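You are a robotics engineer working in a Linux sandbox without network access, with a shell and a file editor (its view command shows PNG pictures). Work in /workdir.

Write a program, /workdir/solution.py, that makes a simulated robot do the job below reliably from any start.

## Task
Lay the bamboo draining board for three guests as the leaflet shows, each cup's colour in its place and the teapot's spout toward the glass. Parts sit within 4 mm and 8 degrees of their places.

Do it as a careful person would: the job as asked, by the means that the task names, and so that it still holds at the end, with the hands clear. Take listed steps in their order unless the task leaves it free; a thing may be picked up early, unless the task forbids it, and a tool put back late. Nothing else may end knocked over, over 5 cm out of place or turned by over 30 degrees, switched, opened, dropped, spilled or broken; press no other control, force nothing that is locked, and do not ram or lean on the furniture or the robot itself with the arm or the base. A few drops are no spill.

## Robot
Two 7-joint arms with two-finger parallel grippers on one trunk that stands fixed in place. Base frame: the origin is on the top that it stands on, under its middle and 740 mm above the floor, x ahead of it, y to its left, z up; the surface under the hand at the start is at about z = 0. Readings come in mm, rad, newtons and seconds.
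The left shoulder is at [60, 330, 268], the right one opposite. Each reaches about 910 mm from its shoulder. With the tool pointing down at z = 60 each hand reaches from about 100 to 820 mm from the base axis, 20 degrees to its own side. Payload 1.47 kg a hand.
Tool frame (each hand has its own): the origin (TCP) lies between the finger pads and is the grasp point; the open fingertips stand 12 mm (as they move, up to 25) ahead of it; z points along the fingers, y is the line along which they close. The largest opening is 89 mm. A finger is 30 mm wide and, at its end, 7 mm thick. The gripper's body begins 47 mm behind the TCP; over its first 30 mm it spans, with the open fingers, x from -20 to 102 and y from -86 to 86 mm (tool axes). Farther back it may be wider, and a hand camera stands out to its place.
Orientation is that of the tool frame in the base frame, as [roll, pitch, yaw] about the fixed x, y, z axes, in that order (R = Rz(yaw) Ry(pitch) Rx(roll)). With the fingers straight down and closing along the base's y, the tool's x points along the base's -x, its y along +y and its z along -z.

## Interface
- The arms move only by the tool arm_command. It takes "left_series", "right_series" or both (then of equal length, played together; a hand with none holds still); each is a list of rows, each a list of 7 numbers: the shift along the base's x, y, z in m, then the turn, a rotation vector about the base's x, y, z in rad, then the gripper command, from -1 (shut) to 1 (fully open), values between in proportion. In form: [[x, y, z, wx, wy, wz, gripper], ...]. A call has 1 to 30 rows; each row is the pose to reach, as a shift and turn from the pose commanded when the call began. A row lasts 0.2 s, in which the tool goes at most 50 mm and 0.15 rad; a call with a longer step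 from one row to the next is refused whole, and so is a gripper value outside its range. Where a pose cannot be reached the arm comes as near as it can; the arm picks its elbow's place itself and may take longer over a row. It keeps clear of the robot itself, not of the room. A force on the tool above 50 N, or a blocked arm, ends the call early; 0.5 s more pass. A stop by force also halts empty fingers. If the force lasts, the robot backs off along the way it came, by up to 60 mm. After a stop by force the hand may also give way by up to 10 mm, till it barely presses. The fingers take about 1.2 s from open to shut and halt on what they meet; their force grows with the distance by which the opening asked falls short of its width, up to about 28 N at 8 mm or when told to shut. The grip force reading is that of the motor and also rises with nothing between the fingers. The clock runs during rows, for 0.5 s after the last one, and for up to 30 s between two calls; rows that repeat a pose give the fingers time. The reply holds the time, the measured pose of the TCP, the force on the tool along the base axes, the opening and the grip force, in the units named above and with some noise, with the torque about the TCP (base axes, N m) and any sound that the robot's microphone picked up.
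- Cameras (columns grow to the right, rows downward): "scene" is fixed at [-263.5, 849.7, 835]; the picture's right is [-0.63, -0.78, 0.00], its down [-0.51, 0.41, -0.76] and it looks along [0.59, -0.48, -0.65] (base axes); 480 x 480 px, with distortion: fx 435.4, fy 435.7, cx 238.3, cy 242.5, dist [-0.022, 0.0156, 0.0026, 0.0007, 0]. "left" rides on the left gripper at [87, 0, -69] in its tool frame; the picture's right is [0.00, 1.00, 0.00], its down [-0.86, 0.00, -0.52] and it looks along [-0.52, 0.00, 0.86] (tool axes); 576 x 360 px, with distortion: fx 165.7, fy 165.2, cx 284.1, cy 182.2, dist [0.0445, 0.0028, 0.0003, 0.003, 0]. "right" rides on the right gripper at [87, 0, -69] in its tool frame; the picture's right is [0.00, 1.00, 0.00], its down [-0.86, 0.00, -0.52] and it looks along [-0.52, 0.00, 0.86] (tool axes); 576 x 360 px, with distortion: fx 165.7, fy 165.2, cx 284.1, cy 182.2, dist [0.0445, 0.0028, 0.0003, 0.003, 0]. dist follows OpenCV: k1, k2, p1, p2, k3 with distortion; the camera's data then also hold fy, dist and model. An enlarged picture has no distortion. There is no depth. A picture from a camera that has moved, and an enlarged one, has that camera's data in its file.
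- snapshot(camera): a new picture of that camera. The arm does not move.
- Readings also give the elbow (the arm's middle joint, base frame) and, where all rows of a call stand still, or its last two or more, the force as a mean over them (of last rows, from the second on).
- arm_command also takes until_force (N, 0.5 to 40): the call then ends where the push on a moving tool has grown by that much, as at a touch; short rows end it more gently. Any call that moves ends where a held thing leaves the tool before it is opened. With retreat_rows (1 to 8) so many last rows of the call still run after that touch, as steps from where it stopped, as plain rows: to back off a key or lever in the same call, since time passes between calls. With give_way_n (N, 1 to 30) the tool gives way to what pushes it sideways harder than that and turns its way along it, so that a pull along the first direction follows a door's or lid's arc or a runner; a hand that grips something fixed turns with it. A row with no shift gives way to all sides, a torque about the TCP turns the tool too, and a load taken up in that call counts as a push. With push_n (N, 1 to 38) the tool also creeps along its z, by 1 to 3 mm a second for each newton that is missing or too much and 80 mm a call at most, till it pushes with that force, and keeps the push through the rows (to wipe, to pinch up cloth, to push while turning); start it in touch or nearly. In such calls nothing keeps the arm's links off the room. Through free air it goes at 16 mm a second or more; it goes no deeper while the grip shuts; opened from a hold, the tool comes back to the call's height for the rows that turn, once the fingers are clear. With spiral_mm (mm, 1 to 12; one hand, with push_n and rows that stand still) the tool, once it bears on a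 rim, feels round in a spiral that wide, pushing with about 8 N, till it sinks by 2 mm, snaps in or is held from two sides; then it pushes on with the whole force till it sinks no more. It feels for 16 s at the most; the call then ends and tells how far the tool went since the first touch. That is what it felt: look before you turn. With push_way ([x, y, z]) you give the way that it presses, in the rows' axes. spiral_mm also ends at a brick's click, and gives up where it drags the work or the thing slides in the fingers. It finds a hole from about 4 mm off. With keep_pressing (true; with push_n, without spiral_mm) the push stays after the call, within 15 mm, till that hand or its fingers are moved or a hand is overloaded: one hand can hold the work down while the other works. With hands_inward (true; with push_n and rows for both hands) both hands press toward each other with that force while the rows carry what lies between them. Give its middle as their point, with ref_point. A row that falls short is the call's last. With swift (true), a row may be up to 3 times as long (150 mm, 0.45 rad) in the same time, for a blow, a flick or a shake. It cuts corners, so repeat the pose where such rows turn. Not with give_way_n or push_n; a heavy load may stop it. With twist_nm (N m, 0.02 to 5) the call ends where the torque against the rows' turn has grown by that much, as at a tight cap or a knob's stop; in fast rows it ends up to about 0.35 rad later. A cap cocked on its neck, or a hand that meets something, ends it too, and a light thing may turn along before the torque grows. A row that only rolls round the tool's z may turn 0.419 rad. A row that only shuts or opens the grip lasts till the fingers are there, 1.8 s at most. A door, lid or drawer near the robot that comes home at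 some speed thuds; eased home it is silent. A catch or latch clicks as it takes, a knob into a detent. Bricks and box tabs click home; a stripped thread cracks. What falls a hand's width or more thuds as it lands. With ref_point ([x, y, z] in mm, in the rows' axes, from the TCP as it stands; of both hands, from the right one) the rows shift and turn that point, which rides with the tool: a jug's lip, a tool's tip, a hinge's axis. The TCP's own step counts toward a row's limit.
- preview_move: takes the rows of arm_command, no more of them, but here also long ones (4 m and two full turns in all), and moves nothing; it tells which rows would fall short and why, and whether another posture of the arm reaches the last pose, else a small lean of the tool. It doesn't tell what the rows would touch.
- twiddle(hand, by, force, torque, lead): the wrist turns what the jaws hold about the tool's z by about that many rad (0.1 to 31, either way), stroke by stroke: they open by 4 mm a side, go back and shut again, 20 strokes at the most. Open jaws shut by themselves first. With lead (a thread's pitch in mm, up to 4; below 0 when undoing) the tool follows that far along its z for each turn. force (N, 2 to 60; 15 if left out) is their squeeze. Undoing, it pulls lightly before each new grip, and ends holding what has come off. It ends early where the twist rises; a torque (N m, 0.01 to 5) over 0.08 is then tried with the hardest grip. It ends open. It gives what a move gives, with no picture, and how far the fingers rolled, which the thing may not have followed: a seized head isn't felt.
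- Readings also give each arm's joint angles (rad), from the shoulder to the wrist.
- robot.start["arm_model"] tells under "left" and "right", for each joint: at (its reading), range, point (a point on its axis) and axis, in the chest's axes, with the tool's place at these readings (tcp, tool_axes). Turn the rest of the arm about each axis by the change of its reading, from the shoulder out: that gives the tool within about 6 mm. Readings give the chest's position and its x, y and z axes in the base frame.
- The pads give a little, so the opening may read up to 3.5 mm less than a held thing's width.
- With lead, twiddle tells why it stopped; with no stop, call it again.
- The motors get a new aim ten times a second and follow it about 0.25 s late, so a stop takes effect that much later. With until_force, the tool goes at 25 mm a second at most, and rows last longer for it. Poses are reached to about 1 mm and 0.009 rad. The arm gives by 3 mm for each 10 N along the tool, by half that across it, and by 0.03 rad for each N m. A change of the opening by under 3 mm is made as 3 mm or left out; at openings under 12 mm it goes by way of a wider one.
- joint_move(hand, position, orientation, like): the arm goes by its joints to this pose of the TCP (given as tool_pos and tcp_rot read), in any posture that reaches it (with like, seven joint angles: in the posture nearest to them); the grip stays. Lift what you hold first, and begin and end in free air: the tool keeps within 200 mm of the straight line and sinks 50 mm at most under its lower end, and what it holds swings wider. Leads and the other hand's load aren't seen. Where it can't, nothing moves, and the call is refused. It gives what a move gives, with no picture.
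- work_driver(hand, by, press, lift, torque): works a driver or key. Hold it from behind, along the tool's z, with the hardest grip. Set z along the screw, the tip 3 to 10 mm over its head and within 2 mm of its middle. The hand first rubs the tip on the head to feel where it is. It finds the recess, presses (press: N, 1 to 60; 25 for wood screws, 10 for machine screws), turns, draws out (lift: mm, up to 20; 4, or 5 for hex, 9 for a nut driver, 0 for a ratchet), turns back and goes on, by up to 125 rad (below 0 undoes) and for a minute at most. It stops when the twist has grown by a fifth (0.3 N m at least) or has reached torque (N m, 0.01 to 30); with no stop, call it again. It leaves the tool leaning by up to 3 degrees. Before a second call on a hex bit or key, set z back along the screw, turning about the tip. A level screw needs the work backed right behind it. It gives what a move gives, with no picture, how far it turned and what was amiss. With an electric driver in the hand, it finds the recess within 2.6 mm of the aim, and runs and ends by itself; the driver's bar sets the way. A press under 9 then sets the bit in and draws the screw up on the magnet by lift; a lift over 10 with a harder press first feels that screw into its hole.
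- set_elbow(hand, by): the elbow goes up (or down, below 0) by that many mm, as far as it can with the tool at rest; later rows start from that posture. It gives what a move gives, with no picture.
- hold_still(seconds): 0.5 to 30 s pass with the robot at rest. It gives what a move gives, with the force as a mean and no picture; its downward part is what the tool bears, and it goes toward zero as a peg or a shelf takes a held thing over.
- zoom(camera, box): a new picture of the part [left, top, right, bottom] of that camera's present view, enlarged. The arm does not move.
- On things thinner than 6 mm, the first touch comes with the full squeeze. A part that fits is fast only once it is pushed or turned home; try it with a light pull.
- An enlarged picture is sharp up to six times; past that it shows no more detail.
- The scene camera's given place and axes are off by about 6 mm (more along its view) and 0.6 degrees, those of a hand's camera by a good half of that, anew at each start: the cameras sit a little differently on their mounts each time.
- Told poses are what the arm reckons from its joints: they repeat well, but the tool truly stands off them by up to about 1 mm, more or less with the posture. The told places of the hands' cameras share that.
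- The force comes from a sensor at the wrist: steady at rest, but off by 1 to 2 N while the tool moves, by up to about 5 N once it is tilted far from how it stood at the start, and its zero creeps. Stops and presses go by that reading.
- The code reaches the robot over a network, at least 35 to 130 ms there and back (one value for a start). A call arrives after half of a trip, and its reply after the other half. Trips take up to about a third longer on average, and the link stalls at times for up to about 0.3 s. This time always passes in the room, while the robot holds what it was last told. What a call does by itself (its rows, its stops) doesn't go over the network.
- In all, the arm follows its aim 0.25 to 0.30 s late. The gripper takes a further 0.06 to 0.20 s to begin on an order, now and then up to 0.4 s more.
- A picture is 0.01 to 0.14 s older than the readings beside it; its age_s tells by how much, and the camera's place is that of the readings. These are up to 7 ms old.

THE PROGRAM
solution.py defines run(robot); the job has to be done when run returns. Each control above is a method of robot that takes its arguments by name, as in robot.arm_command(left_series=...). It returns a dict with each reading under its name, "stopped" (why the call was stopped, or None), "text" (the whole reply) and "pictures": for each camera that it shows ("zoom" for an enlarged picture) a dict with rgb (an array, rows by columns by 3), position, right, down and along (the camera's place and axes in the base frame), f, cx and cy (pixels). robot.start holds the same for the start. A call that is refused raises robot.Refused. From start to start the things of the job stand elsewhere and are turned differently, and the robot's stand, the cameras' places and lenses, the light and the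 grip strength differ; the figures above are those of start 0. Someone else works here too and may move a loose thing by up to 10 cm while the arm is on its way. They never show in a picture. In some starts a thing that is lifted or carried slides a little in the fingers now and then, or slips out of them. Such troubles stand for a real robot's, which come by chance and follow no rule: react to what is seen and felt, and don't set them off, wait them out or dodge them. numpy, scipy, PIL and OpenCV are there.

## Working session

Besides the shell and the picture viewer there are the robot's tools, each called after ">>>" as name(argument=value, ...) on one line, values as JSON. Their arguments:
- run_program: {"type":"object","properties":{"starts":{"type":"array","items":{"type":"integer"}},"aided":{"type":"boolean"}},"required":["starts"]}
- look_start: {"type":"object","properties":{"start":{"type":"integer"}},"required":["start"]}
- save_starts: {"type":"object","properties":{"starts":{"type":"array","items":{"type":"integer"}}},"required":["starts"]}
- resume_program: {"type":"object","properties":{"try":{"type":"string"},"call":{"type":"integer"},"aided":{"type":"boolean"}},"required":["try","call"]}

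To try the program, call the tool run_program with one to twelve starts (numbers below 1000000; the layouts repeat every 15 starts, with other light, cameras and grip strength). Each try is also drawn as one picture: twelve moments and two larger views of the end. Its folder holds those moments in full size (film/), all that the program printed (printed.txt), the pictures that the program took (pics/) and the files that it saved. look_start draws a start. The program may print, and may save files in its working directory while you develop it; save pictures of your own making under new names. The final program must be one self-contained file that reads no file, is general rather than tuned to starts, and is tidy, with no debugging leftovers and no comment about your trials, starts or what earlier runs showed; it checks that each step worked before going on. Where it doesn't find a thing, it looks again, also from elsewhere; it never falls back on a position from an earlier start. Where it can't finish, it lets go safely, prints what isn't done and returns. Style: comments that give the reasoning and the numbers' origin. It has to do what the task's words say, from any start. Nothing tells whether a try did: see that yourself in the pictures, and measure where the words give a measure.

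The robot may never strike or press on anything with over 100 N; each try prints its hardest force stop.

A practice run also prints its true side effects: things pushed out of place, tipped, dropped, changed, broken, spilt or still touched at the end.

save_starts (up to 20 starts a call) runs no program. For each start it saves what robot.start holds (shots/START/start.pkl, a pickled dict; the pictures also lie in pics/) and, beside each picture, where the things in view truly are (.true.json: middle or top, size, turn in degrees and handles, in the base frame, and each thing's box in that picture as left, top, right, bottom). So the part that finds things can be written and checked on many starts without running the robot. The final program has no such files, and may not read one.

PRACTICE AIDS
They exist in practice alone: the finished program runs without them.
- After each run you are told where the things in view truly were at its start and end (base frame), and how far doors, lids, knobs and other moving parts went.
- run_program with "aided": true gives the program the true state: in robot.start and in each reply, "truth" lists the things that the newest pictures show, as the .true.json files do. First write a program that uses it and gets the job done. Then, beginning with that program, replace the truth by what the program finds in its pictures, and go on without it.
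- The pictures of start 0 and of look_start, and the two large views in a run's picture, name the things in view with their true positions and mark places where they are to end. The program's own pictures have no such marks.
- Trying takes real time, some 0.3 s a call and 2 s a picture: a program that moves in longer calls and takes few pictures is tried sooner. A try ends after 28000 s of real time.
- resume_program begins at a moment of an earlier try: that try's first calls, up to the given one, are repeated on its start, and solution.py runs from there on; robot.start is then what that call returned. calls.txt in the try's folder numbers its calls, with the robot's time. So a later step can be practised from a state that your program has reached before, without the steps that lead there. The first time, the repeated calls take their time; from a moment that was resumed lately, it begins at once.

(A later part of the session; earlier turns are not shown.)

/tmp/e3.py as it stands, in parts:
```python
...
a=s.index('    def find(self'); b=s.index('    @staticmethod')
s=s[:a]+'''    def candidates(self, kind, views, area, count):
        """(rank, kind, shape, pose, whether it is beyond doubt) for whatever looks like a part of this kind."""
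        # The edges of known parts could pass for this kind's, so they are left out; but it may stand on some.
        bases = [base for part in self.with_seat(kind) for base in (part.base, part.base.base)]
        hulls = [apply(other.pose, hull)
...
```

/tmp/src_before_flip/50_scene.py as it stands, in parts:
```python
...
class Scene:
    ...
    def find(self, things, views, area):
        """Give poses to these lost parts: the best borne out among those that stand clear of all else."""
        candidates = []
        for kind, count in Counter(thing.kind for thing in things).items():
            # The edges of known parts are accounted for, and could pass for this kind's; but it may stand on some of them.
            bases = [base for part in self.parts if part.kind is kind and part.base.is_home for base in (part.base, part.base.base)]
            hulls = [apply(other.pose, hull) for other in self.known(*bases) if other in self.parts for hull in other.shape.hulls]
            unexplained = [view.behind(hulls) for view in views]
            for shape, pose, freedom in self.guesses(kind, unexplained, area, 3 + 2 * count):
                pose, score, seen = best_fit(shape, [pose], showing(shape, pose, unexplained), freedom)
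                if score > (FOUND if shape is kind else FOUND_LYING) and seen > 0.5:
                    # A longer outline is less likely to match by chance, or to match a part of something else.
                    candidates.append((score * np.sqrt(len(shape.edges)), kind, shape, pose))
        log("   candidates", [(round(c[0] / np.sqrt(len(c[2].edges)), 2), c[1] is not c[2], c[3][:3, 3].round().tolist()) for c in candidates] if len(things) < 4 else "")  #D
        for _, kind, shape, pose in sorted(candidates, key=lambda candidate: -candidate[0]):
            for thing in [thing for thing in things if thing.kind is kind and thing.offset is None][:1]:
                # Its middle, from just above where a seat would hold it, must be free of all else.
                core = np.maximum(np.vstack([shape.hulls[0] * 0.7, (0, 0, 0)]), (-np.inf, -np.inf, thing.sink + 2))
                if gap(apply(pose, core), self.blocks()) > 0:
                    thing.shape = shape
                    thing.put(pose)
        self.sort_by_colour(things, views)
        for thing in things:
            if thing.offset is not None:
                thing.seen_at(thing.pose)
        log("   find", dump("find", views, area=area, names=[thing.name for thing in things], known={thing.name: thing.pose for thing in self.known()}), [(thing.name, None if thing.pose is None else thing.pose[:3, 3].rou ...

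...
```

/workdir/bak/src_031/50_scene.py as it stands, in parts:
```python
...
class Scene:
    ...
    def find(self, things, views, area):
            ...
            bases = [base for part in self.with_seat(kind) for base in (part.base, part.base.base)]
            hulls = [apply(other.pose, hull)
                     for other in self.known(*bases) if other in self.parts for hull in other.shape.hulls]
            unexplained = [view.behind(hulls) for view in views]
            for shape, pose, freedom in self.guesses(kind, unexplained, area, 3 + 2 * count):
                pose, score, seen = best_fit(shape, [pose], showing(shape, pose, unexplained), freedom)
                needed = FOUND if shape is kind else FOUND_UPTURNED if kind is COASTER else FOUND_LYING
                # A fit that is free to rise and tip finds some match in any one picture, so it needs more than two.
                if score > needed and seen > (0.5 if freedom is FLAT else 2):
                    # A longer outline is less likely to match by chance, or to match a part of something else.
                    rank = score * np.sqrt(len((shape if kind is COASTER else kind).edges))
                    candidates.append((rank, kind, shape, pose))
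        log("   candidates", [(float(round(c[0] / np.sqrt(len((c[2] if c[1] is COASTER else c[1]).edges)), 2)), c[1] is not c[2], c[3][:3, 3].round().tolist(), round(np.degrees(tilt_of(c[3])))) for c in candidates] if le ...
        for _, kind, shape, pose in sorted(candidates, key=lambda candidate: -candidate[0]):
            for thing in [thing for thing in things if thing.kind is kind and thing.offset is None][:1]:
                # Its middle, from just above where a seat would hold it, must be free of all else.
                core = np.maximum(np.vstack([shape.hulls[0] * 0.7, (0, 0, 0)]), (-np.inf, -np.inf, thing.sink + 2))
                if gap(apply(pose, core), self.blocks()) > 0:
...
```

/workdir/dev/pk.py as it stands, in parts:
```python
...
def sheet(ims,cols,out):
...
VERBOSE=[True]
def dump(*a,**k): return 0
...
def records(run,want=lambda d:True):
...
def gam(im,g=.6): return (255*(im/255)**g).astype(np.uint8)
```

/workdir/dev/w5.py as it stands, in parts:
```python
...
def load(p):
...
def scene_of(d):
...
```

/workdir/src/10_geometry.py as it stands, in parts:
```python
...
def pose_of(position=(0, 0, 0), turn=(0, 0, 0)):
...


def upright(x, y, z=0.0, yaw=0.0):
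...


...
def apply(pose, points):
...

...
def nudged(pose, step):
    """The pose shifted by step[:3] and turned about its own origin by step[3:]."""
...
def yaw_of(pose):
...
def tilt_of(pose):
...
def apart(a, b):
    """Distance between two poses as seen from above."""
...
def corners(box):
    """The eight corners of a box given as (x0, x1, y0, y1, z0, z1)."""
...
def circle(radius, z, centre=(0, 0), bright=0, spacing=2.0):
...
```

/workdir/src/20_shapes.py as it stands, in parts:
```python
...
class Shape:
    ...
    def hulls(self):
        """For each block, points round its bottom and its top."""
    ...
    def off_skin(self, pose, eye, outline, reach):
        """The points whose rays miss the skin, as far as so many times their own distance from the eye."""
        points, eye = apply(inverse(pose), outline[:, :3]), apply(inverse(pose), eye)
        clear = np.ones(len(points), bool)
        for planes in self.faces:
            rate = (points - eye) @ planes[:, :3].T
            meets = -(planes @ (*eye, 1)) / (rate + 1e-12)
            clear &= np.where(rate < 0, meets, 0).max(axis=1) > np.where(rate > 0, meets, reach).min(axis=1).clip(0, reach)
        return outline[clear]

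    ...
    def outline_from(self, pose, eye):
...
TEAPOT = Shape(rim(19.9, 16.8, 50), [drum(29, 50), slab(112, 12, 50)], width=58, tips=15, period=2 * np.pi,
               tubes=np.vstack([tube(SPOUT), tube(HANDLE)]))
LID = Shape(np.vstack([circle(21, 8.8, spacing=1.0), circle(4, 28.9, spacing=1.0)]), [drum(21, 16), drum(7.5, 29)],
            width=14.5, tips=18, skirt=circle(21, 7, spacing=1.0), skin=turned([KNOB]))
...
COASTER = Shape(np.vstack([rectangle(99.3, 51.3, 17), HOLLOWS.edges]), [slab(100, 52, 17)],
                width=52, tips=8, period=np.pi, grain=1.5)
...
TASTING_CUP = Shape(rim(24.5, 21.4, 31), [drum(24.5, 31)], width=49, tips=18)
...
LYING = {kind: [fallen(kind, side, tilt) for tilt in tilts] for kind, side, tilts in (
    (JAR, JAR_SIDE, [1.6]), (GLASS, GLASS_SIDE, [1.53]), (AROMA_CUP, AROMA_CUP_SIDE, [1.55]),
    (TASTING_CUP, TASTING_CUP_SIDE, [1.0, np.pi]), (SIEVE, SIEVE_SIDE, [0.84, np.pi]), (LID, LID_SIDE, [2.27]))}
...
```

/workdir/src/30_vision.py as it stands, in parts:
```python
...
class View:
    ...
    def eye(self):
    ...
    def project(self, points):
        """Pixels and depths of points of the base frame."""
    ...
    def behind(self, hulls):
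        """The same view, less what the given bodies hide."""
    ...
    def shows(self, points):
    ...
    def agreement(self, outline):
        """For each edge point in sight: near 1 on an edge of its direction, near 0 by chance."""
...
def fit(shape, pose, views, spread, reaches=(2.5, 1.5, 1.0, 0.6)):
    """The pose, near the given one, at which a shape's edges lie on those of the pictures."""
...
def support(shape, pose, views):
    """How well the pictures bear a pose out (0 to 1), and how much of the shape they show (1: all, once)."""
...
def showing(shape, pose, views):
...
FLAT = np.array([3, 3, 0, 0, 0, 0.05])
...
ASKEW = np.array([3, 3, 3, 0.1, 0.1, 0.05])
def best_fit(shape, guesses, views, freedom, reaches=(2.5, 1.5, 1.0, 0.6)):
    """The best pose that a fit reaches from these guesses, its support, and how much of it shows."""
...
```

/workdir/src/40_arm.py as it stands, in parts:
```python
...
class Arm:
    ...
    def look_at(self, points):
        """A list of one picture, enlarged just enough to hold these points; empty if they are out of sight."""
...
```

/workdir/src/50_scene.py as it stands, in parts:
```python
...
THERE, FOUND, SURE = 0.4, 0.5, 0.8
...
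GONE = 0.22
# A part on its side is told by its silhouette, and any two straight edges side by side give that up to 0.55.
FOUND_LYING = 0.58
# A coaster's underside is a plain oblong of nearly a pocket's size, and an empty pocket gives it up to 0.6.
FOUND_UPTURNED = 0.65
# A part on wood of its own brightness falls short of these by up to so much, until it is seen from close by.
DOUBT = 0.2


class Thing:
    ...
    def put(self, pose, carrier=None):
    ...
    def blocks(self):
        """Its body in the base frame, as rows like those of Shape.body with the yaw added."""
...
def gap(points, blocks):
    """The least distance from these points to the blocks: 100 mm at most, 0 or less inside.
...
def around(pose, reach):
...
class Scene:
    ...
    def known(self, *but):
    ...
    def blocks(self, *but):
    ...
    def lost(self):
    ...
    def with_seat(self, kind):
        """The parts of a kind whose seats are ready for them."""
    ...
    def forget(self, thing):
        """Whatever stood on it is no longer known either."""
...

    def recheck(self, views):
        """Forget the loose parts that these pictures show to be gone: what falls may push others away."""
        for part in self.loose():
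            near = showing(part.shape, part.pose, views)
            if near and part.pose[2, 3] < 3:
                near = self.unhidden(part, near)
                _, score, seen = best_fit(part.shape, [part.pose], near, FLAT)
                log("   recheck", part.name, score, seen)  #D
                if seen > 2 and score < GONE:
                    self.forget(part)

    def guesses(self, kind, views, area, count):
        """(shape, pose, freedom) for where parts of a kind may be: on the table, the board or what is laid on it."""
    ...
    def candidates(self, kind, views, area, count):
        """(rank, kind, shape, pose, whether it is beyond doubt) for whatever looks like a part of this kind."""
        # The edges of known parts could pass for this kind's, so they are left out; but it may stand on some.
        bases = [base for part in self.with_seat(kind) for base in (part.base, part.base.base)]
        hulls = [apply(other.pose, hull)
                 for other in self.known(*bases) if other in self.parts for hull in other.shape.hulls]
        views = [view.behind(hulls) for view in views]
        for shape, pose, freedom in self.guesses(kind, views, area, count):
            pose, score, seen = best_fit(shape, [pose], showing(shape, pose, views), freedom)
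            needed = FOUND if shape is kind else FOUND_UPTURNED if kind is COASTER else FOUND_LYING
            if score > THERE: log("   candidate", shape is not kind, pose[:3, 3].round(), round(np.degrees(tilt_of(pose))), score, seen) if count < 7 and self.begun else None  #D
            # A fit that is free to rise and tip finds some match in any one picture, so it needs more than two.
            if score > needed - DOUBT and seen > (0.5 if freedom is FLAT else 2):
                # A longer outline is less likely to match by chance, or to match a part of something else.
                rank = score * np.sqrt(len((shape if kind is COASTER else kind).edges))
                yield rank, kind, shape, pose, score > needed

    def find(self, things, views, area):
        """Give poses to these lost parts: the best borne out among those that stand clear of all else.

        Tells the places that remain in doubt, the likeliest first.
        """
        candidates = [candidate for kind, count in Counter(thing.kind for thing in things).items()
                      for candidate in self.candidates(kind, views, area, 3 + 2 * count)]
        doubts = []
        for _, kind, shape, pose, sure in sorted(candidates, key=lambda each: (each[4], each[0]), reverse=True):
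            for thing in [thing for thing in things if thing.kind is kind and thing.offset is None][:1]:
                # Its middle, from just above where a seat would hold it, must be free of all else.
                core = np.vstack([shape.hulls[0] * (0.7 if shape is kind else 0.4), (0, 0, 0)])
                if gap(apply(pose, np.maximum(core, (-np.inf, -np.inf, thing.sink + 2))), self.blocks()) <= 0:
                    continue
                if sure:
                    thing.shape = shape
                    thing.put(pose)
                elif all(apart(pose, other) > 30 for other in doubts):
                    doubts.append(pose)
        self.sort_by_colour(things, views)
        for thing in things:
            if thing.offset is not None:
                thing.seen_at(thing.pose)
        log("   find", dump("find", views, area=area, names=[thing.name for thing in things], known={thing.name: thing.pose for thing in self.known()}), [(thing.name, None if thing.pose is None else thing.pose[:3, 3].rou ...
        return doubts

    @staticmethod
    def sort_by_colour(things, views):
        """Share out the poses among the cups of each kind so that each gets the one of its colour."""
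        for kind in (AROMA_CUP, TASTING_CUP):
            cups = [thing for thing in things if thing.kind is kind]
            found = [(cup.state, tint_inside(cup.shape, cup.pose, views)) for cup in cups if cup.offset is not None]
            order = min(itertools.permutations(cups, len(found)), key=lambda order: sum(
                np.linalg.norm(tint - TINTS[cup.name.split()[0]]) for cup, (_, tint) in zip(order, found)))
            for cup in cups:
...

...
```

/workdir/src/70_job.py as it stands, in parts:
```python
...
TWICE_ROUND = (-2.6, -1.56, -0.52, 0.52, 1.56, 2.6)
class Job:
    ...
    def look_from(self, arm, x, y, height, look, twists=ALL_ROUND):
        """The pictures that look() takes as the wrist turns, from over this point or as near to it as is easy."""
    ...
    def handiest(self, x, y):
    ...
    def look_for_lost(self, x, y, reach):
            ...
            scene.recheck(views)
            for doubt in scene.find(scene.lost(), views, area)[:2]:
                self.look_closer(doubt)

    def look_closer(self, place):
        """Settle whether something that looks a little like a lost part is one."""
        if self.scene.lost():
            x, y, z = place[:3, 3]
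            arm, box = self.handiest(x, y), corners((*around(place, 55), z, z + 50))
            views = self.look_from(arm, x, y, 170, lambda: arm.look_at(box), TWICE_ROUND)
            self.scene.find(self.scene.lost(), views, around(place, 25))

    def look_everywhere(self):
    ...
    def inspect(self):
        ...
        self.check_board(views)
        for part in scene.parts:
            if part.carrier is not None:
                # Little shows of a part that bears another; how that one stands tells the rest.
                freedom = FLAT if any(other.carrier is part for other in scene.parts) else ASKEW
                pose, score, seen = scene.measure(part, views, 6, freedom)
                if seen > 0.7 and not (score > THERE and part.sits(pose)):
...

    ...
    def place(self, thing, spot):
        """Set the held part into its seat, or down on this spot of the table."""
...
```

View /tmp/m.png

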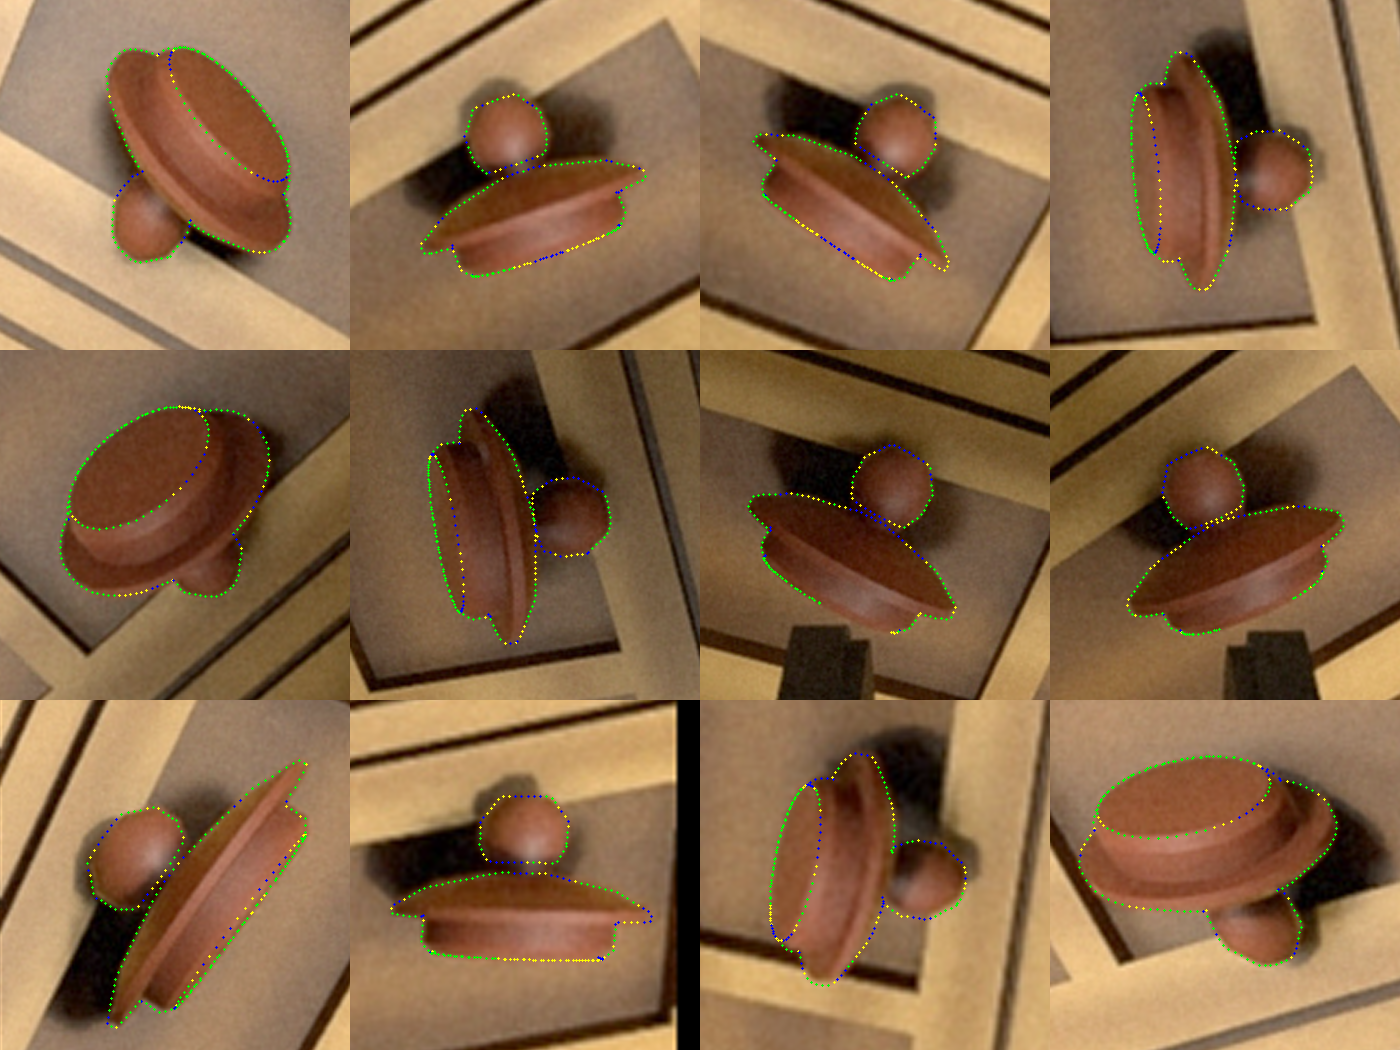

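```bash
cd /workdir && python3 - <<'EOF'
import sys; sys.path.insert(0,'dev'); from ed import sub
sub('20_shapes.py', [
('''            clear &= np.where(rate < 0, meets, 0).max(axis=1) > np.where(rate > 0, meets, reach).min(axis=1).clip(0, reach)
''','''            enters, leaves = np.where(rate < 0, meets, 0).max(axis=1), np.where(rate > 0, meets, np.inf).min(axis=1)
            clear &= enters > np.minimum(leaves, reach)
''')])
sub('50_scene.py', [
('''# A part on its side is told by its silhouette, and any two straight edges side by side give that up to 0.55.
''','''# A part on its side is told by its silhouette, and any two straight edges side by side give that up to 0.55;
# only the lid's is too unlike them.
'''),
('''# A part on wood of its own brightness falls short of these by up to so much, until it is seen from close by.
DOUBT = 0.2
''',''),
('''        """(rank, kind, shape, pose, whether it is beyond doubt) for whatever looks like a part of this kind."""''',
 '''        """(rank, kind, shape, pose) for whatever looks like a part of this kind."""'''),
('''needed = FOUND if shape is kind else FOUND_UPTURNED''','''needed = FOUND if kind in (shape, LID) else FOUND_UPTURNED'''),
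('''            if score > needed - DOUBT and seen''','''            if score > needed and seen'''),
('''                rank = score * np.sqrt(len((shape if kind is COASTER else kind).edges))
                yield rank, kind, shape, pose, score > needed
''','''                yield score * np.sqrt(len((shape if kind is COASTER else kind).edges)), kind, shape, pose
'''),
('''        """Give poses to these lost parts: the best borne out among those that stand clear of all else.

        Tells the places that remain in doubt, the likeliest first.
        """
''','''        """Give poses to these lost parts: the best borne out among those that stand clear of all else."""
'''),
('''        doubts = []
        for _, kind, shape, pose, sure in sorted(candidates, key=lambda each: (each[4], each[0]), reverse=True):
''','''        for _, kind, shape, pose in sorted(candidates, key=lambda candidate: -candidate[0]):
'''),
('''self.blocks()) <= 0:
                    continue
                if sure:
                    thing.shape = shape
                    thing.put(pose)
                elif all(apart(pose, other) > 30 for other in doubts):
                    doubts.append(pose)
''','''self.blocks()) > 0:
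                    thing.state = shape, None, pose
'''),
(''', "doubts", [pose[:3, 3].round().tolist() for pose in doubts])  #D
        return doubts
''',''')  #D
''')])
sub('70_job.py', [
('''            for doubt in scene.find(scene.lost(), views, area)[:2]:
                self.look_closer(doubt)

    def look_closer(self, place):
        """Settle whether something that looks a little like a lost part is one."""
        if self.scene.lost():
            x, y, z = place[:3, 3]
            arm, box = self.handiest(x, y), corners((*around(place, 55), z, z + 50))
            views = self.look_from(arm, x, y, 170, lambda: arm.look_at(box), TWICE_ROUND)
            self.scene.find(self.scene.lost(), views, around(place, 25))
''','''            scene.find(scene.lost(), views, area)
''')])
EOF
cat > dev/w8.py <<'EOF'
# convergence of refit_lying variants from offsets round the truth
import sys; sys.path.insert(0,'/workdir/dev')
from w5 import *
VERBOSE[0]=False
def refit2(shape, pose, views):
    steps = [upright(0, 0, 0, np.pi), upright(10, 0), upright(-10, 0)]
    steps += [upright(0, aside, 0, turn) for aside in (-5, 0, 5) for turn in (-0.35, 0, 0.35) if aside or turn]
    if pose[2, 3] > 0:
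        steps += [upright(0, 0, -6), pose_of((4, 0, -3), (0, -0.25, 0)), pose_of((-4, 0, -3), (0, 0.25, 0))]
    tries = [pose @ upright(0, 0, 0, turn) for turn in np.arange(0, shape.period + 0.1, np.pi / 4)[:8]]
    best = pose, 0.0
    while True:
        other = best_fit(shape, [fit(shape, guess, views, 3 * FLAT, (8, 5, 3)) for guess in tries], views, ASKEW)
        if other[1] < max(best[1] + 0.03, 0.2):
            return best[0]
        best, tries = other, [upright(*other[0][:2, 3], pose[2, 3], yaw_of(other[0])) @ step for step in steps]
def refit3(shape, pose, views):
    tries = [pose @ upright(0, 0, 0, turn) for turn in np.arange(0, shape.period + 0.1, np.pi / 4)[:8]]
    best = best_fit(shape, [fit(shape, guess, views, 3 * FLAT, (8, 5, 3)) for guess in tries], views, ASKEW)
    chance = np.random.default_rng(0); last=0.15
    while best[1] > last+0.03:
        last=best[1]
        tries=[best[0]@upright(0,0,0,np.pi)]+[nudged(best[0],chance.normal(size=6)*(5,5,3,.15,.15,.3)) for _ in range(20)]
        best=max(best,best_fit(shape,tries,views,ASKEW,(4,2.5,1.5,1,.6)),key=lambda r:r[1])
    return best[0]
def one(a):
    d=load(f'/workdir/bench/{a}.pkl'); t=[t for t in d['truth'] if d['names'][0] in t['name']][0]; c=np.array(t['centre'])
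    sc=scene_of(d); q=[q for q in sc.parts if q.name==d['names'][0]][0]; shape=LYING[q.kind][int(t['tilt']>160)]
    rng=np.random.default_rng(1); starts=[upright(*(c[:2]+rng.normal(size=2)*3),35 if c[2]>35 else 0,rng.uniform(0,6.3)) for _ in range(6)]
    out=f'{a} {q.name} {t["tilt"]}'
    for f in (refit_lying,refit2,refit3):
        t0=time.time(); r=[]
        for p in starts:
            vs=showing(shape,p,d['views']); r.append(best_fit(shape,[f(shape,p,vs)],vs,ASKEW)[1])
        out+=f'\n  {f.__name__:12s} {np.round(r,2)} {(time.time()-t0)/6:.1f}s'
    return out
if __name__=='__main__':
    from multiprocessing import Pool
    with Pool(2) as P:
        for r in P.imap(one,sys.argv[1:]): print(r,flush=True)
EOF
./build.sh; timeout 570 python3 dev/w8.py 033_start222_2 034_start222_3 034_start222_4 033_start222_13
```

```text
033_start222_2 lid 115
  refit_lying  [0.6 0.6 0.6 0.6 0.6 0.6] 10.1s
  refit2       [0.6 0.6 0.6 0.6 0.6 0.6] 7.3s
  refit3       [0.6 0.6 0.6 0.6 0.6 0.6] 5.0s
034_start222_3 lid 115
  refit_lying  [0.55 0.55 0.55 0.55 0.55 0.55] 7.7s
  refit2       [0.55 0.55 0.55 0.55 0.55 0.55] 7.7s
  refit3       [0.27 0.55 0.55 0.55 0.55 0.55] 6.1s
034_start222_4 lid 115
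  refit_lying  [0.41 0.53 0.41 0.41 0.41 0.41] 3.9s
  refit2       [0.41 0.53 0.41 0.41 0.41 0.41] 5.7s
  refit3       [0.53 0.45 0.53 0.41 0.53 0.41] 8.1s
033_start222_13 lid 115
  refit_lying  [0.59 0.6  0.56 0.58 0.6  0.58] 3.2s
  refit2       [0.59 0.6  0.56 0.58 0.6  0.58] 4.6s
  refit3       [0.6  0.6  0.59 0.58 0.6  0.58] 6.3s
```

```bash
cd /workdir && timeout 575 python3 dev/w5.py > /tmp/bench.txt; cat /tmp/bench.txt
```

```text
019_start104_15    18s leaf jar    t 90 z 24 | 0 err [1, 0, 2] tilt 0       | true 0:0.69                   | false up:0.20 0:0.38
019_start104_28    11s n aroma cup t 89 z 16 | 0 err [-2, -7, 0] tilt 0     | true up:0.12 0:0.83           | false up:0.13
019_start115_13    23s leaf jar    t 90 z 24 | NONE                         | true 0:0.70                   | false up:0.41 0:0.39
019_start115_24    17s n aroma cup t 89 z 16 | 0 err [5, 2, 0] tilt 9       | true 0:0.81                   | false up:0.30 0:0.56
019_start98_12     17s leaf jar    t 90 z 24 | 0 err [-1, 1, 2] tilt 0      | true 0:0.67                   | false up:0.14 0:0.34
019_start98_23     14s n aroma cup t 89 z 16 | 0 err [6, 4, 0] tilt 0       | true 0:0.74                   | false up:0.29 0:0.40
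019_start99_11     17s leaf jar    t 91 z 24 | 0 err [0, 0, 2] tilt 0       | true 0:0.66                   | false up:0.16 0:0.47
019_start99_22     24s n aroma cup t 89 z 16 | 0 err [6, 4, 0] tilt 0       | true 0:0.80                   | false up:0.22 0:0.41
024_start165_78    43s lid         t130 z 12 | 0 err [0, 1, 1] tilt 0       | true up:0.24 0:0.62           | false up:0.51 0:0.48
024_start166_74    40s sieve       t180 z 13 | 1 err [0, -1, -1] tilt 0     | true up:0.50 0:0.53 1:0.92    | false up:0.28 0:0.35 1:0.21
024_start172_162   30s sieve       t 49 z 20 | 0 err [-1, -1, 1] tilt 0     | true up:0.27 0:0.73 1:0.17    | false up:0.27 0:0.17 1:0.21
024_start172_71    31s sieve       t180 z 13 | 1 err [-1, 2, -1] tilt 0     | true up:0.52 0:0.56 1:0.96    | false up:0.29 0:0.44 1:0.27
027_start199_374   41s tasting cup t180 z 16 | 1 err [-1, 0, -1] tilt 0     | true up:0.45 0:0.64 1:0.74    | false up:0.24 0:0.51 1:0.27
027_start203_52    15s teapot      t 64 z 64 | NONE                         | true up:0.23                  | false up:0.32
028_start204_15    30s tasting cup t 57 z 18 | 0 err [-2, -1, 0] tilt 0     | true up:0.46 0:0.82 1:0.39    | false up:0.33 0:0.48 1:0.50
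028_start204_36    18s tasting cup t 57 z 18 | 0 err [0, 1, 0] tilt 0       | true up:0.46 0:0.83 1:0.36    | false up:0.20 0:0.38 1:0.06
028_start204_48    21s lid         t130 z 13 | 0 err [0, -2, 0] tilt 0      | true up:0.26 0:0.81           | false up:0.12 0:0.05
028_start208_34    41s lid         t130 z 13 | 0 err [-1, 1, 0] tilt 0      | true up:0.35 0:0.75           | false up:0.54 0:0.54
029_start208_19    41s lid         t130 z 13 | 0 err [1, 2, 0] tilt 0       | true up:0.20 0:0.72           | false up:0.55 0:0.51
029_start208_52    28s lid         t130 z 12 | 0 err [2, 1, 1] tilt 0       | true up:0.36 0:0.74           | false up:0.56 0:0.44
029_start208_6     36s tasting cup t 57 z 18 | 0 err [1, 0, 0] tilt 0       | true up:0.32 0:0.80 1:0.46    | false up:0.39 0:0.43 1:0.34
029_start210_23    34s sieve       t 48 z 20 | 0 err [2, 1, 1] tilt 0       | true up:0.40 0:0.74 1:0.32    | false up:0.38 0:0.56 1:0.21
029_start210_8     11s tasting cup t 57 z 18 | 0 err [1, -1, 0] tilt 0      | true up:0.46 0:0.86           | false up:0.34 0:0.60 1:0.15
030_start204_10    34s tasting cup t 57 z 18 | 0 err [-1, 1, 0] tilt 0      | true up:0.43 0:0.85 1:0.29    | false up:0.40 0:0.39 1:0.38
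030_start204_19    23s tasting cup t180 z 16 | 1 err [-1, -1, -1] tilt 0    | true up:0.47 0:0.52 1:0.92    | false up:0.40 0:0.62 1:0.33
030_start210_12    41s tasting cup t 57 z 18 | 0 err [1, 1, 0] tilt 0       | true up:0.47 0:0.83 1:0.37    | false up:0.43 0:0.43 1:0.33
030_start210_21    34s tasting cup t180 z 16 | 1 err [1, 1, -1] tilt 0      | true up:0.40 0:0.45 1:0.90    | false up:0.30 0:0.46 1:0.37
030_start217_17    29s tasting cup t180 z 16 | 1 err [-1, -1, -1] tilt 0    | true up:0.33 0:0.46 1:0.87    | false up:0.35 0:0.44 1:0.37
030_start217_31    32s sieve       t 48 z 20 | 0 err [-1, -1, 1] tilt 0     | true up:0.37 0:0.78 1:0.46    | false up:0.52 0:0.56 1:0.57
030_start217_40    22s sieve       t180 z 13 | 1 err [-1, -1, -1] tilt 0    | true up:0.52 0:0.51 1:0.98    | false up:0.37 0:0.43 1:0.24
030_start217_8     39s tasting cup t 57 z 18 | 0 err [-1, -1, 0] tilt 0     | true up:0.42 0:0.83 1:0.29    | false up:0.34 0:0.42 1:0.36
033_start222_13    18s lid         t115 z 45 | 0 err [-1, 2, 2] tilt 8      | true 0:0.56                   | false up:0.43 0:0.42
033_start222_2     34s lid         t115 z 45 | 0 err [0, 1, 1] tilt 15      | true up:0.13 0:0.60           | false up:0.31 0:0.26
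033_start222_3     36s lid         t115 z 45 | NONE                         | true 0:0.42                   | false up:0.48 0:0.40
034_start222_2     27s lid         t115 z 45 | 0 err [-1, 1, 1] tilt 15     | true up:0.13 0:0.60           | false up:0.30 0:0.24
034_start222_3      4s lid         t115 z 45 | NONE                         | true up:0.13 0:0.11           | false up:0.10
034_start222_4     30s lid         t115 z 45 | NONE                         | true 0:0.41                   | false up:0.48 0:0.09
```

```bash
cd /workdir && cat > dev/w9.py <<'EOF'
import sys; sys.path.insert(0,'/workdir/dev')
from w5 import *
def one(a):
    d=load(f'/workdir/bench/{a}.pkl'); sc=scene_of(d); VERBOSE[0]=False
    q=[q for q in sc.parts if q.name in d['names']][0]; t=[t for t in d['truth'] if q.name in t['name']][0]
    out=f"{a} {q.name} truth {t['centre']} views {len(d['views'])}"
    for r,kind,shape,pose in sorted(sc.candidates(q.kind,d['views'],d['area'],5),key=lambda c:-c[0]):
        core = np.vstack([shape.hulls[0] * (0.7 if shape is kind else 0.4), (0, 0, 0)])
        g=gap(apply(pose, np.maximum(core, (-np.inf, -np.inf, q.sink + 2))), sc.blocks())
        near=min(sc.known(),key=lambda o:gap(pose[None,:3,3]*(1,1,0),np.array(o.blocks()))+ (50 if o is sc.board else 0))
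        out+=f"\n   {r/np.sqrt(len(kind.edges)):.2f} {'up' if shape is kind else 'lying'} {pose[:3,3].round()} tilt {np.degrees(tilt_of(pose)):.0f} gap {g:.1f} near {near.name} {near.pose[:3,3].round()}"
    return out
if __name__=='__main__':
    from multiprocessing import Pool
    with Pool(2) as P:
        for r in P.imap(one,sys.argv[1:]): print(r,flush=True)
EOF
python3 dev/w9.py 019_start115_13 024_start165_78 028_start208_34 029_start208_19 029_start208_52 030_start217_31 029_start210_8 030_start204_19
```

```text
019_start115_13 leaf jar truth [388.0, -421.0, 24.0] views 36
   0.70 lying [ 387. -423.   -1.] tilt 6 gap -1.0 near sieve [ 373. -453.    0.]
024_start165_78 lid truth [428.0, 220.0, 12.0] views 36
   0.62 lying [428. 220.   1.] tilt 1 gap 7.1 near glass [357. 157.  29.]
   0.51 up [342. 274.  89.] tilt 6 gap 3.9 near pot rest [340. 274.  29.]
   0.50 up [339. 275.  85.] tilt 2 gap 1.3 near teapot [339. 275.  42.]
028_start208_34 lid truth [460.0, 389.0, 13.0] views 36
   0.75 lying [460. 390.   1.] tilt 1 gap 13.9 near green cups' coaster [522. 344.  -0.]
   0.54 up [335. 217.  29.] tilt 4 gap 1.7 near board [294.  96.  -0.]
   0.54 up [334. 218.  30.] tilt 7 gap 2.5 near board [294.  96.  -0.]
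   0.54 lying [333. 218.  32.] tilt 17 gap 2.5 near board [294.  96.  -0.]
029_start208_19 lid truth [482.0, 435.0, 13.0] views 36
   0.72 lying [482. 437.   1.] tilt 0 gap 39.7 near green cups' coaster [522. 344.  -0.]
   0.55 up [327. 224.  30.] tilt 8 gap 1.4 near board [293.  96.  -0.]
   0.52 up [329. 227.  35.] tilt 8 gap 6.5 near board [293.  96.  -0.]
   0.51 lying [329. 225.  36.] tilt 18 gap 7.2 near board [293.  96.  -0.]
029_start208_52 lid truth [478.0, 468.0, 12.0] views 36
   0.74 lying [478. 469.  -0.] tilt 1 gap 73.7 near green cups' coaster [522. 344.  -0.]
   0.56 up [334. 225.  33.] tilt 4 gap 5.7 near board [293.  96.  -0.]
   0.54 up [331. 225.  31.] tilt 2 gap 4.1 near board [293.  96.  -0.]
030_start217_31 sieve truth [462.0, 515.0, 20.0] views 36
   0.78 lying [461. 514.   0.] tilt 1 gap 49.2 near pot rest [489. 424.   0.]
   0.52 up [370. 291.  25.] tilt 4 gap 6.5 near board [317. 276.   0.]
029_start210_8 blue tasting cup truth [148.0, -245.0, 18.0] views 36
   0.86 lying [ 148. -246.   -0.] tilt 0 gap 47.8 near stand [0. 0. 0.]
   0.60 lying [ 724. -329.    1.] tilt 9 gap 100.0 near stand [0. 0. 0.]
030_start204_19 white tasting cup truth [389.0, 611.0, 16.0] views 36
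   0.92 lying [388. 610.  -0.] tilt 0 gap 80.3 near teapot [505. 579.   0.]
   0.62 lying [233. 322.  25.] tilt 6 gap -0.0 near pot rest [252. 397.   0.]
```

```bash
cd /workdir && for r in runs/02[3-9]_* runs/03[0-4]_*; do f=$r/log.txt; [ -f $f ] && grep -B1 -E "inspect lid" $f | grep measure | grep " lid " | sed -E 's/.*sup ([0-9.]+) seen ([0-9.]+).*/\1/' ; done | sort -n | tr '\n' ' '; echo; ls runs | tail -30 | tr '\n' ' '
```

```text
0.41 0.41 0.41 0.42 0.42 0.42 0.42 0.43 0.44 0.44 0.44 0.45 0.46 0.46 0.46 0.46 0.46 0.47 0.47 0.47 0.47 0.47 0.48 0.48 0.48 0.49 0.5 0.5 0.5 0.51 0.51 0.52 0.52 0.52 0.53 0.54 0.6 0.62 0.62 0.63 0.63 0.64 
025_start184 025_start185 026_start186 026_start188 026_start191 026_start194 027_start195 027_start199 027_start201 027_start203 028_start204 028_start208 029_start204 029_start208 029_start210 029_start217 030_start204 030_start208 030_start210 030_start217 031_start220 031_start221 031_start222 031_start223 031_start224 031_start225 031_start226 031_start227 033_start222 034_start222 
```

```bash
cd /workdir && ls -la runs/*/dump.pkl | awk '{print $5/1e6, $9}' | tail -32 | tr '\n' ' '; cat dev/hooks.py | head -60
```

```text
68.6315 runs/023_start164/dump.pkl 46.1132 runs/023_start176/dump.pkl 157.35 runs/024_start165/dump.pkl 77.0943 runs/024_start166/dump.pkl 156.651 runs/024_start168/dump.pkl 120.905 runs/024_start170/dump.pkl 82.9296 runs/024_start172/dump.pkl 87.9765 runs/024_start173/dump.pkl 121.472 runs/025_start180/dump.pkl 125.445 runs/025_start181/dump.pkl 118.238 runs/025_start184/dump.pkl 111.242 runs/025_start185/dump.pkl 22.4917 runs/026_start186/dump.pkl 30.5426 runs/026_start188/dump.pkl 37.4502 runs/026_start191/dump.pkl 39.2222 runs/026_start194/dump.pkl 93.1422 runs/027_start195/dump.pkl 174.397 runs/027_start199/dump.pkl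 107.146 runs/027_start201/dump.pkl 104.014 runs/027_start203/dump.pkl 27.8058 runs/028_start204/dump.pkl 19.1396 runs/028_start208/dump.pkl 12.3966 runs/029_start204/dump.pkl 63.9954 runs/029_start208/dump.pkl 25.2028 runs/029_start210/dump.pkl 106.155 runs/029_start217/dump.pkl 49.901 runs/030_start204/dump.pkl 46.4945 runs/030_start208/dump.pkl 50.8588 runs/030_start210/dump.pkl 46.1892 runs/030_start217/dump.pkl 63.9422 runs/033_start222/dump.pkl 47.2736 runs/034_start222/dump.pkl 
import pickle as _pk, time as _tm, os as _os
_LOG = open('log.txt', 'w')
_S = dict(n=0, truth=None, t=0.0)
def log(*a):
    print(f"{_S['t']:6.1f}", *[np.round(x, 2).tolist() if isinstance(x, np.ndarray) else (round(float(x), 2) if isinstance(x, (float, np.floating)) else x) for x in a], file=_LOG); _LOG.flush()
def _pack(views):
    return [dict(jpg=cv2.imencode('.jpg', v.rgb, [cv2.IMWRITE_JPEG_QUALITY, 97, cv2.IMWRITE_JPEG_SAMPLING_FACTOR, cv2.IMWRITE_JPEG_SAMPLING_FACTOR_444])[1], tool=v.tool, told=v.told, camera=v.camera, f=v.f, centre=v.centre, free=np.packbits(v.free)) for v in views]
_DUMP = open('dump.pkl', 'wb')
def dump(kind, views, **extra):
    _S['n'] += 1
    _pk.dump(dict(kind=kind, n=_S['n'], t=_S['t'], views=_pack(views), truth=_S['truth'], **extra), _DUMP); _DUMP.flush()
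    return _S['n']
def true_error(thing, pose):
    if not _S['truth']: return ''
    c = apply(pose, (0, 0, thing.shape.height / 2)); key = thing.name.split()[-1]
    T = [t for t in _S['truth'] if key in t['name']]
    if not T: return ''
    t = min(T, key=lambda t: np.linalg.norm(c - t['centre']))
    return 'err %s ttilt %s' % (np.round(c - t['centre'], 1).tolist(), t.get('tilt'))
class _Spy:
    def __init__(self, robot): self._r = robot
    def __getattr__(self, name):
        f = getattr(self._r, name)
        if name in ('start', 'Refused'): return f
        def call(**k):
            try: r = f(**k)
            except self._r.Refused as e:
                log('REFUSED', name, str(e)[:300], {a: np.round(b, 2).tolist() for a, b in k.items() if a in ('position', 'orientation')}); raise
            _S['t'] = r.get('time_s', _S['t'])
            if r.get('truth'): _S['truth'] = r['truth']['things'] if isinstance(r['truth'], dict) else r['truth']
            if name != 'zoom' and name != 'preview_move':
                if r.get('stopped') and 'as much as was asked' not in r['stopped']: log('STOPPED', name, r['stopped'][:300])
                for l in r['text'].splitlines():
                    if 'sound' in l.lower() or 'heard' in l.lower(): log('SOUND', l[:200])
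            if name == 'preview_move' and 'every row is in reach' not in r['text']: log('PREVIEW', r['text'][:400])
            return r
        return call
_run = run
def run(robot):
    t0 = _tm.time()
    try: _run(_Spy(robot))
    finally: log('real', _tm.time() - t0, 'cpu', _tm.process_time())
```

```bash
cd /workdir && cat > dev/w10.py <<'EOF'
# mouth support with the lid on (inspection) and off (teapot measures before the lid / finds)
import sys,os; os.environ['OMP_NUM_THREADS']=os.environ['OPENBLAS_NUM_THREADS']='1'; sys.path.insert(0,'/workdir/dev')
from pk import *
MOUTH=Shape(circle(16.8,50,spacing=1.0),[])
def one(run):
    out=[]
    for d in records(run,lambda d:(d['kind']=='measure' and d['name']=='teapot' and len(d['views'])>2) or (d['kind']=='find' and 'teapot' in d['known'] and len(d['views'])>20)):
        pose=d['guess'] if d['kind']=='measure' else d['known']['teapot']
        vs=showing(TEAPOT,pose,d['views'])
        if not vs or pose[2,3]<30: continue
        lid=[t for t in (d['truth'] or []) if 'lid' in t['name']]
        on='?' if not d['truth'] else bool(lid) and np.hypot(*(np.array(lid[0]['centre'][:2])-pose[:2,3]))<8
        p=fit(TEAPOT,pose,vs,FLAT); s,seen=support(MOUTH,p,vs)
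        def level(r,z):
            pts=apply(p,circle(r,z)[:,:3]); c=np.concatenate([v.rgb[tuple(np.round(v.project(pts[v.shows(pts)])[0]).astype(int).T[::-1])].sum(1) for v in vs]); return np.median(c) if len(c) else np.nan
        out.append(f"{d['kind'][0]}{d['n']}:{str(on)[0]} {s:.2f}/{seen:.0f} r{level(11,50)/level(23,44):.2f}")
    return run+'  '+' | '.join(out)
if __name__=='__main__':
    from multiprocessing import Pool
    runs=[p.split('/')[-2] for p in sorted(glob.glob('/workdir/runs/*/dump.pkl'))]
    with Pool(2) as P:
        for r in P.imap(one,runs[-36:]):
            if ':' in r: print(r,flush=True)
EOF
timeout 570 python3 dev/w10.py 2>&1 | cut -c1-260
```

```text
023_start164  f90:T 0.09/6 r1.38 | f127:T 0.40/2 r1.44
024_start165  f65:F 0.96/7 r0.22 | m70:F 0.92/8 r0.16 | f78:F 0.92/6 r0.26 | f89:F 0.91/6 r0.36 | f94:F 0.91/6 r0.33 | f99:F 0.91/6 r0.40 | f106:F 0.91/6 r0.32 | f107:F 0.98/1 r0.13 | f108:F 0.97/6 r0.19 | f109:F 0.98/2 r0.14 | f110:F 0.98/3 r0.18 | f111:F 0.9
024_start166  f47:F 0.89/6 r0.33 | f74:F 0.98/5 r0.15 | m79:F 0.94/8 r0.07 | m96:F 0.94/8 r0.07 | f97:F 0.94/6 r0.06 | f98:F 0.98/1 r0.15 | m114:F 0.94/8 r0.08 | f115:F 0.95/6 r0.06 | f116:F 0.98/1 r0.15 | m132:F 0.94/8 r0.07 | f133:F 0.94/6 r0.07 | f134:F 0.9
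024_start168  f82:F 0.97/6 r0.11 | m87:F 0.94/8 r0.06 | f127:T 0.12/6 r1.34 | f136:T 0.18/7 r1.36 | f137:T 0.12/5 r1.47 | f138:T -0.02/6 r1.19 | f139:T -0.02/6 r1.07 | f140:T 0.34/1 r1.49 | f175:T -0.01/6 r0.99 | f176:T 0.11/1 r1.20 | f177:T 0.10/1 r1.22 | f17
024_start170  f46:F 0.96/6 r0.21 | f55:F 0.94/6 r0.51 | f56:F 0.98/1 r0.20 | f57:F 0.99/2 r0.24 | f58:F 0.98/1 r0.20 | f59:F 0.98/6 r0.26 | f60:F 0.98/6 r0.14 | f65:F 0.95/6 r0.56 | f66:F 0.98/1 r0.20 | f67:F 0.99/2 r0.24 | f68:F 0.98/1 r0.19 | f69:F 0.98/6 r0
024_start172  f71:F 0.97/5 r0.24 | m76:F 0.96/9 r0.07 | m98:F 0.96/9 r0.07 | f99:F 0.93/6 r0.35 | f117:F 0.98/5 r0.25 | m122:F 0.96/9 r0.07 | m133:F 0.95/9 r0.07 | f134:F 0.93/6 r0.36 | f162:F 0.95/6 r0.29 | m167:F 0.96/9 r0.07
024_start173  f64:F 0.96/7 r0.13 | m69:F 0.95/8 r0.05 | f133:T 0.04/6 r1.34 | f152:T 0.02/6 r0.97 | f162:T 0.03/6 r0.97 | f172:T 0.02/6 r0.96
025_start180  f132:T 0.03/6 r1.25 | f154:T 0.01/6 r1.25 | f175:T 0.02/6 r1.28 | f176:T 0.28/1 r1.20 | f199:T 0.02/6 r1.27 | f200:T 0.31/1 r1.23 | f223:T 0.02/6 r1.25 | f224:T 0.30/1 r1.22
025_start181  f121:T 0.06/5 r1.29 | f155:T 0.05/6 r1.25 | f187:T 0.04/6 r1.01 | f188:T 0.04/1 r1.24 | f212:T 0.03/6 r0.94 | f213:T 0.03/1 r1.22 | f237:T 0.05/6 r0.95 | f238:T 0.02/1 r1.25
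025_start184  f132:T 0.05/6 r1.19 | f162:T 0.04/6 r0.99 | f163:T -0.03/1 r1.23 | f186:T 0.03/6 r0.96 | f187:T 0.00/1 r1.29 | f210:T 0.04/6 r0.97 | f211:T -0.03/1 r1.22
025_start185  f46:F 0.93/6 r0.19 | f64:F 0.96/6 r0.55 | f65:F 0.98/1 r0.15 | f66:F 0.99/2 r0.19 | f67:F 0.99/1 r0.16 | f68:F 0.99/6 r0.23 | f69:F 0.98/6 r0.14 | f86:F 0.96/6 r0.59 | f87:F 0.98/1 r0.15 | f88:F 0.99/2 r0.19 | f89:F 0.99/1 r0.15 | f90:F 0.98/6 r0
027_start195  f140:T 0.04/6 r1.32 | f275:T 0.07/6 r1.37
027_start199  f118:T 0.05/6 r1.19 | f193:F 0.96/6 r0.32 | m198:F 0.96/8 r0.08 | f237:T 0.05/6 r1.24 | f374:T 0.10/4 r1.25 | f389:T 0.03/6 r1.28 | f390:T 0.06/6 r1.26 | f391:T 0.33/1 r1.28 | f398:T 0.03/5 r1.26 | f399:T 0.04/6 r1.29 | f400:T 0.06/6 r1.24 | f401
027_start201  f48:F 0.91/6 r0.55 | f241:T 0.06/6 r1.24 | f273:F 0.92/6 r0.25 | m278:F 0.94/8 r0.06
033_start222  f1:F 0.92/7 r0.15 | f2:F 0.86/6 r0.21 | f3:F 0.96/7 r0.10 | f4:F 0.95/7 r0.21 | f5:F 0.97/4 r0.11 | f6:F 0.96/4 r0.17 | f7:F 0.97/1 r0.08 | f8:F 0.98/1 r0.14 | f9:F 0.98/1 r0.09 | f10:F 0.98/2 r0.16 | f11:F 0.96/7 r0.10 | f12:F 0.95/7 r0.21 | f13
034_start222  f1:F 0.92/7 r0.15 | f2:F 0.86/6 r0.18 | f4:F 0.96/7 r0.11 | f6:F 0.94/7 r0.22 | f8:F 0.97/4 r0.11 | f28:F 0.97/3 r0.16 | m33:F 0.89/8 r0.05
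```

```bash
cd /workdir && python3 - <<'EOF'
import sys; sys.path.insert(0,'dev'); from ed import sub
sub('20_shapes.py', [
('''LID = Shape(''','''MOUTH = Shape(circle(16.8, 50, spacing=1.0), [])
LID = Shape(''')])
sub('50_scene.py', [
('''    def recheck(self, views):
''','''    @staticmethod
    def stands_open(thing, views):
        """The teapot's rim passes for its lid's, but its dark mouth gives over 0.85, and with the lid on 0.4 at most."""
        near = showing(TEAPOT, thing.pose, views) if thing.kind is TEAPOT else []
        return bool(near) and support(MOUTH, fit(TEAPOT, thing.pose, near, FLAT), near)[0] > 0.65

    def recheck(self, views):
'''),
('''        views = [view.behind(hulls) for view in views]
        for shape, pose, freedom in self.guesses(kind, views, area, count):
''','''        empty = [part.goal for part in self.with_seat(kind) if self.stands_open(part.base, views)]
        views = [view.behind(hulls) for view in views]
        for shape, pose, freedom in self.guesses(kind, views, area, count):
'''),
('''            if score > needed and seen > (0.5 if freedom is FLAT else 2):
''','''            if score > needed and seen > (0.5 if freedom is FLAT else 2) and all(apart(pose, at) > 8 for at in empty):
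''')])
sub('70_job.py', [
('''        for part in scene.parts:
            if part.carrier is not None:
                # Little shows''','''        for part in scene.parts:
            if part.carrier is not None and scene.stands_open(part.carrier, views):
                scene.forget(part)
            elif part.carrier is not None:
                # Little shows''')])
EOF
./build.sh; python3 dev/w9.py 024_start165_78; cat > /tmp/g.py <<'EOF'
import sys; sys.path.insert(0,'/workdir/dev')
from w5 import *
d=load('/workdir/bench/029_start210_8.pkl'); c=np.array([724,-329,15.])
vs=[v for v in d['views'] if v.shows(c[None]).all()]; row=[]
for v in vs[:4]:
    px,z=v.project(c[None]); r=90*v.f/z[0]
    M=np.array([[140/r,0,140-px[0,0]*140/r],[0,140/r,140-px[0,1]*140/r]])
    row.append(cv2.warpAffine(gam(v.rgb,.8),M,(280,280),flags=cv2.INTER_CUBIC))
sheet(row,4,'/tmp/m.png'); print([(t['name'],t['centre']) for t in d['truth'] if np.hypot(*(np.array(t['centre'])-c)[:2])<150]); print(d['names'], list(d['known']))
EOF
python3 /tmp/g.py
```

```text
024_start165_78 lid truth [428.0, 220.0, 12.0] views 36
   0.62 lying [428. 220.   1.] tilt 1 gap 7.1 near glass [357. 157.  29.]
[]
['blue tasting cup'] ['stand', 'wall', 'board', 'leaflet', 'leaf jar', 'pot rest', 'glass', 'teapot', 'sieve', 'lid', "green cups' coaster", "white cups' coaster", "blue cups' coaster", 'green aroma cup', 'white aroma cup', 'blue aroma cup', 'green tasting cup', 'white tasting cup', 'blue tasting cup']
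```

View /tmp/m.png

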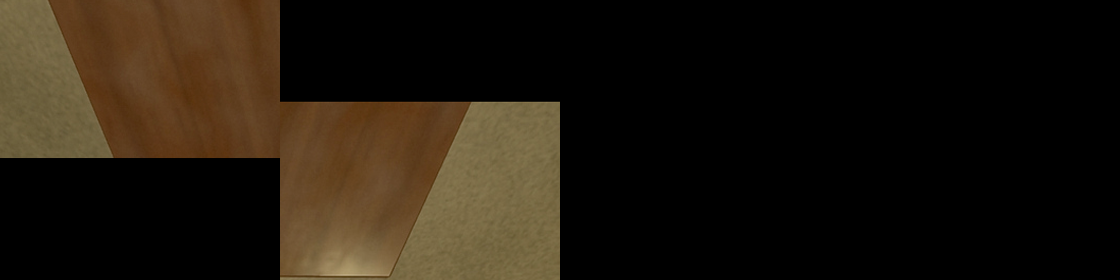

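```bash
cd /workdir && cat > /tmp/g.py <<'EOF'
import sys; sys.path.insert(0,'/workdir/dev')
from w5 import *
d=load('/workdir/bench/029_start210_8.pkl'); sc=scene_of(d); VERBOSE[0]=False
print(d['area'], d['known']['leaflet'][:3,3], d['known']['board'][:3,3])
for r,kind,shape,pose in sc.candidates(TASTING_CUP,d['views'],d['area'],5):
    if pose[0,3]>600:
        vs=showing(shape,pose,d['views']); print(pose[:3,3],support(shape,pose,vs),[ (len(a),a.mean().round(2),v.eye.round()) for v in vs for a in [v.agreement(shape.outline_from(pose,v.eye))]])
        row=[]
        for v in vs[:5]:
            px,z=v.project(pose[None,:3,3]); r=90*v.f/z[0]; k=140/r
            M=np.array([[k,0,140-px[0,0]*k],[0,k,140-px[0,1]*k]])
            im=cv2.warpAffine(gam(v.rgb,.8),M,(280,280),flags=cv2.INTER_CUBIC)
            o=shape.outline_from(pose,v.eye); o=o[v.shows(o[:,:3])]; ag=v.agreement(o)
            for p,g in zip(v.project(o[:,:3])[0],ag):
                cv2.circle(im,tuple(np.round(M@[*p,1]).astype(int).tolist()),1,(0,255,0) if g>.6 else (255,255,0) if g>.3 else (0,0,255),-1)
            row.append(im)
        sheet(row,5,'/tmp/m.png')
EOF
python3 /tmp/g.py
```

```text
(np.float64(140.0), np.float64(740.0), np.float64(-402.1998764356174), np.float64(-22.199876435617398)) [5.44751422e+02 3.06932853e+02 4.07385734e-11] [2.90679074e+02 2.67062102e+02 4.48063836e-11]
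[ 724.13630403 -328.54588732    1.26288879] (np.float64(0.5967160245730312), 3.575892857142857) [(5, np.float64(-0.01), array([ 373., -366.,  364.])), (196, np.float64(0.62), array([ 443., -403.,  365.])), (167, np.float64(0.52), array([ 443., -403.,  365.])), (86, np.float64(0.59), array([ 438., -242.,  364.])), (314, np.float64(0.7), array([ 438., -242.,  364.])), (33, np.float64(0.02), array([ 370., -283.,  364.]))]
```

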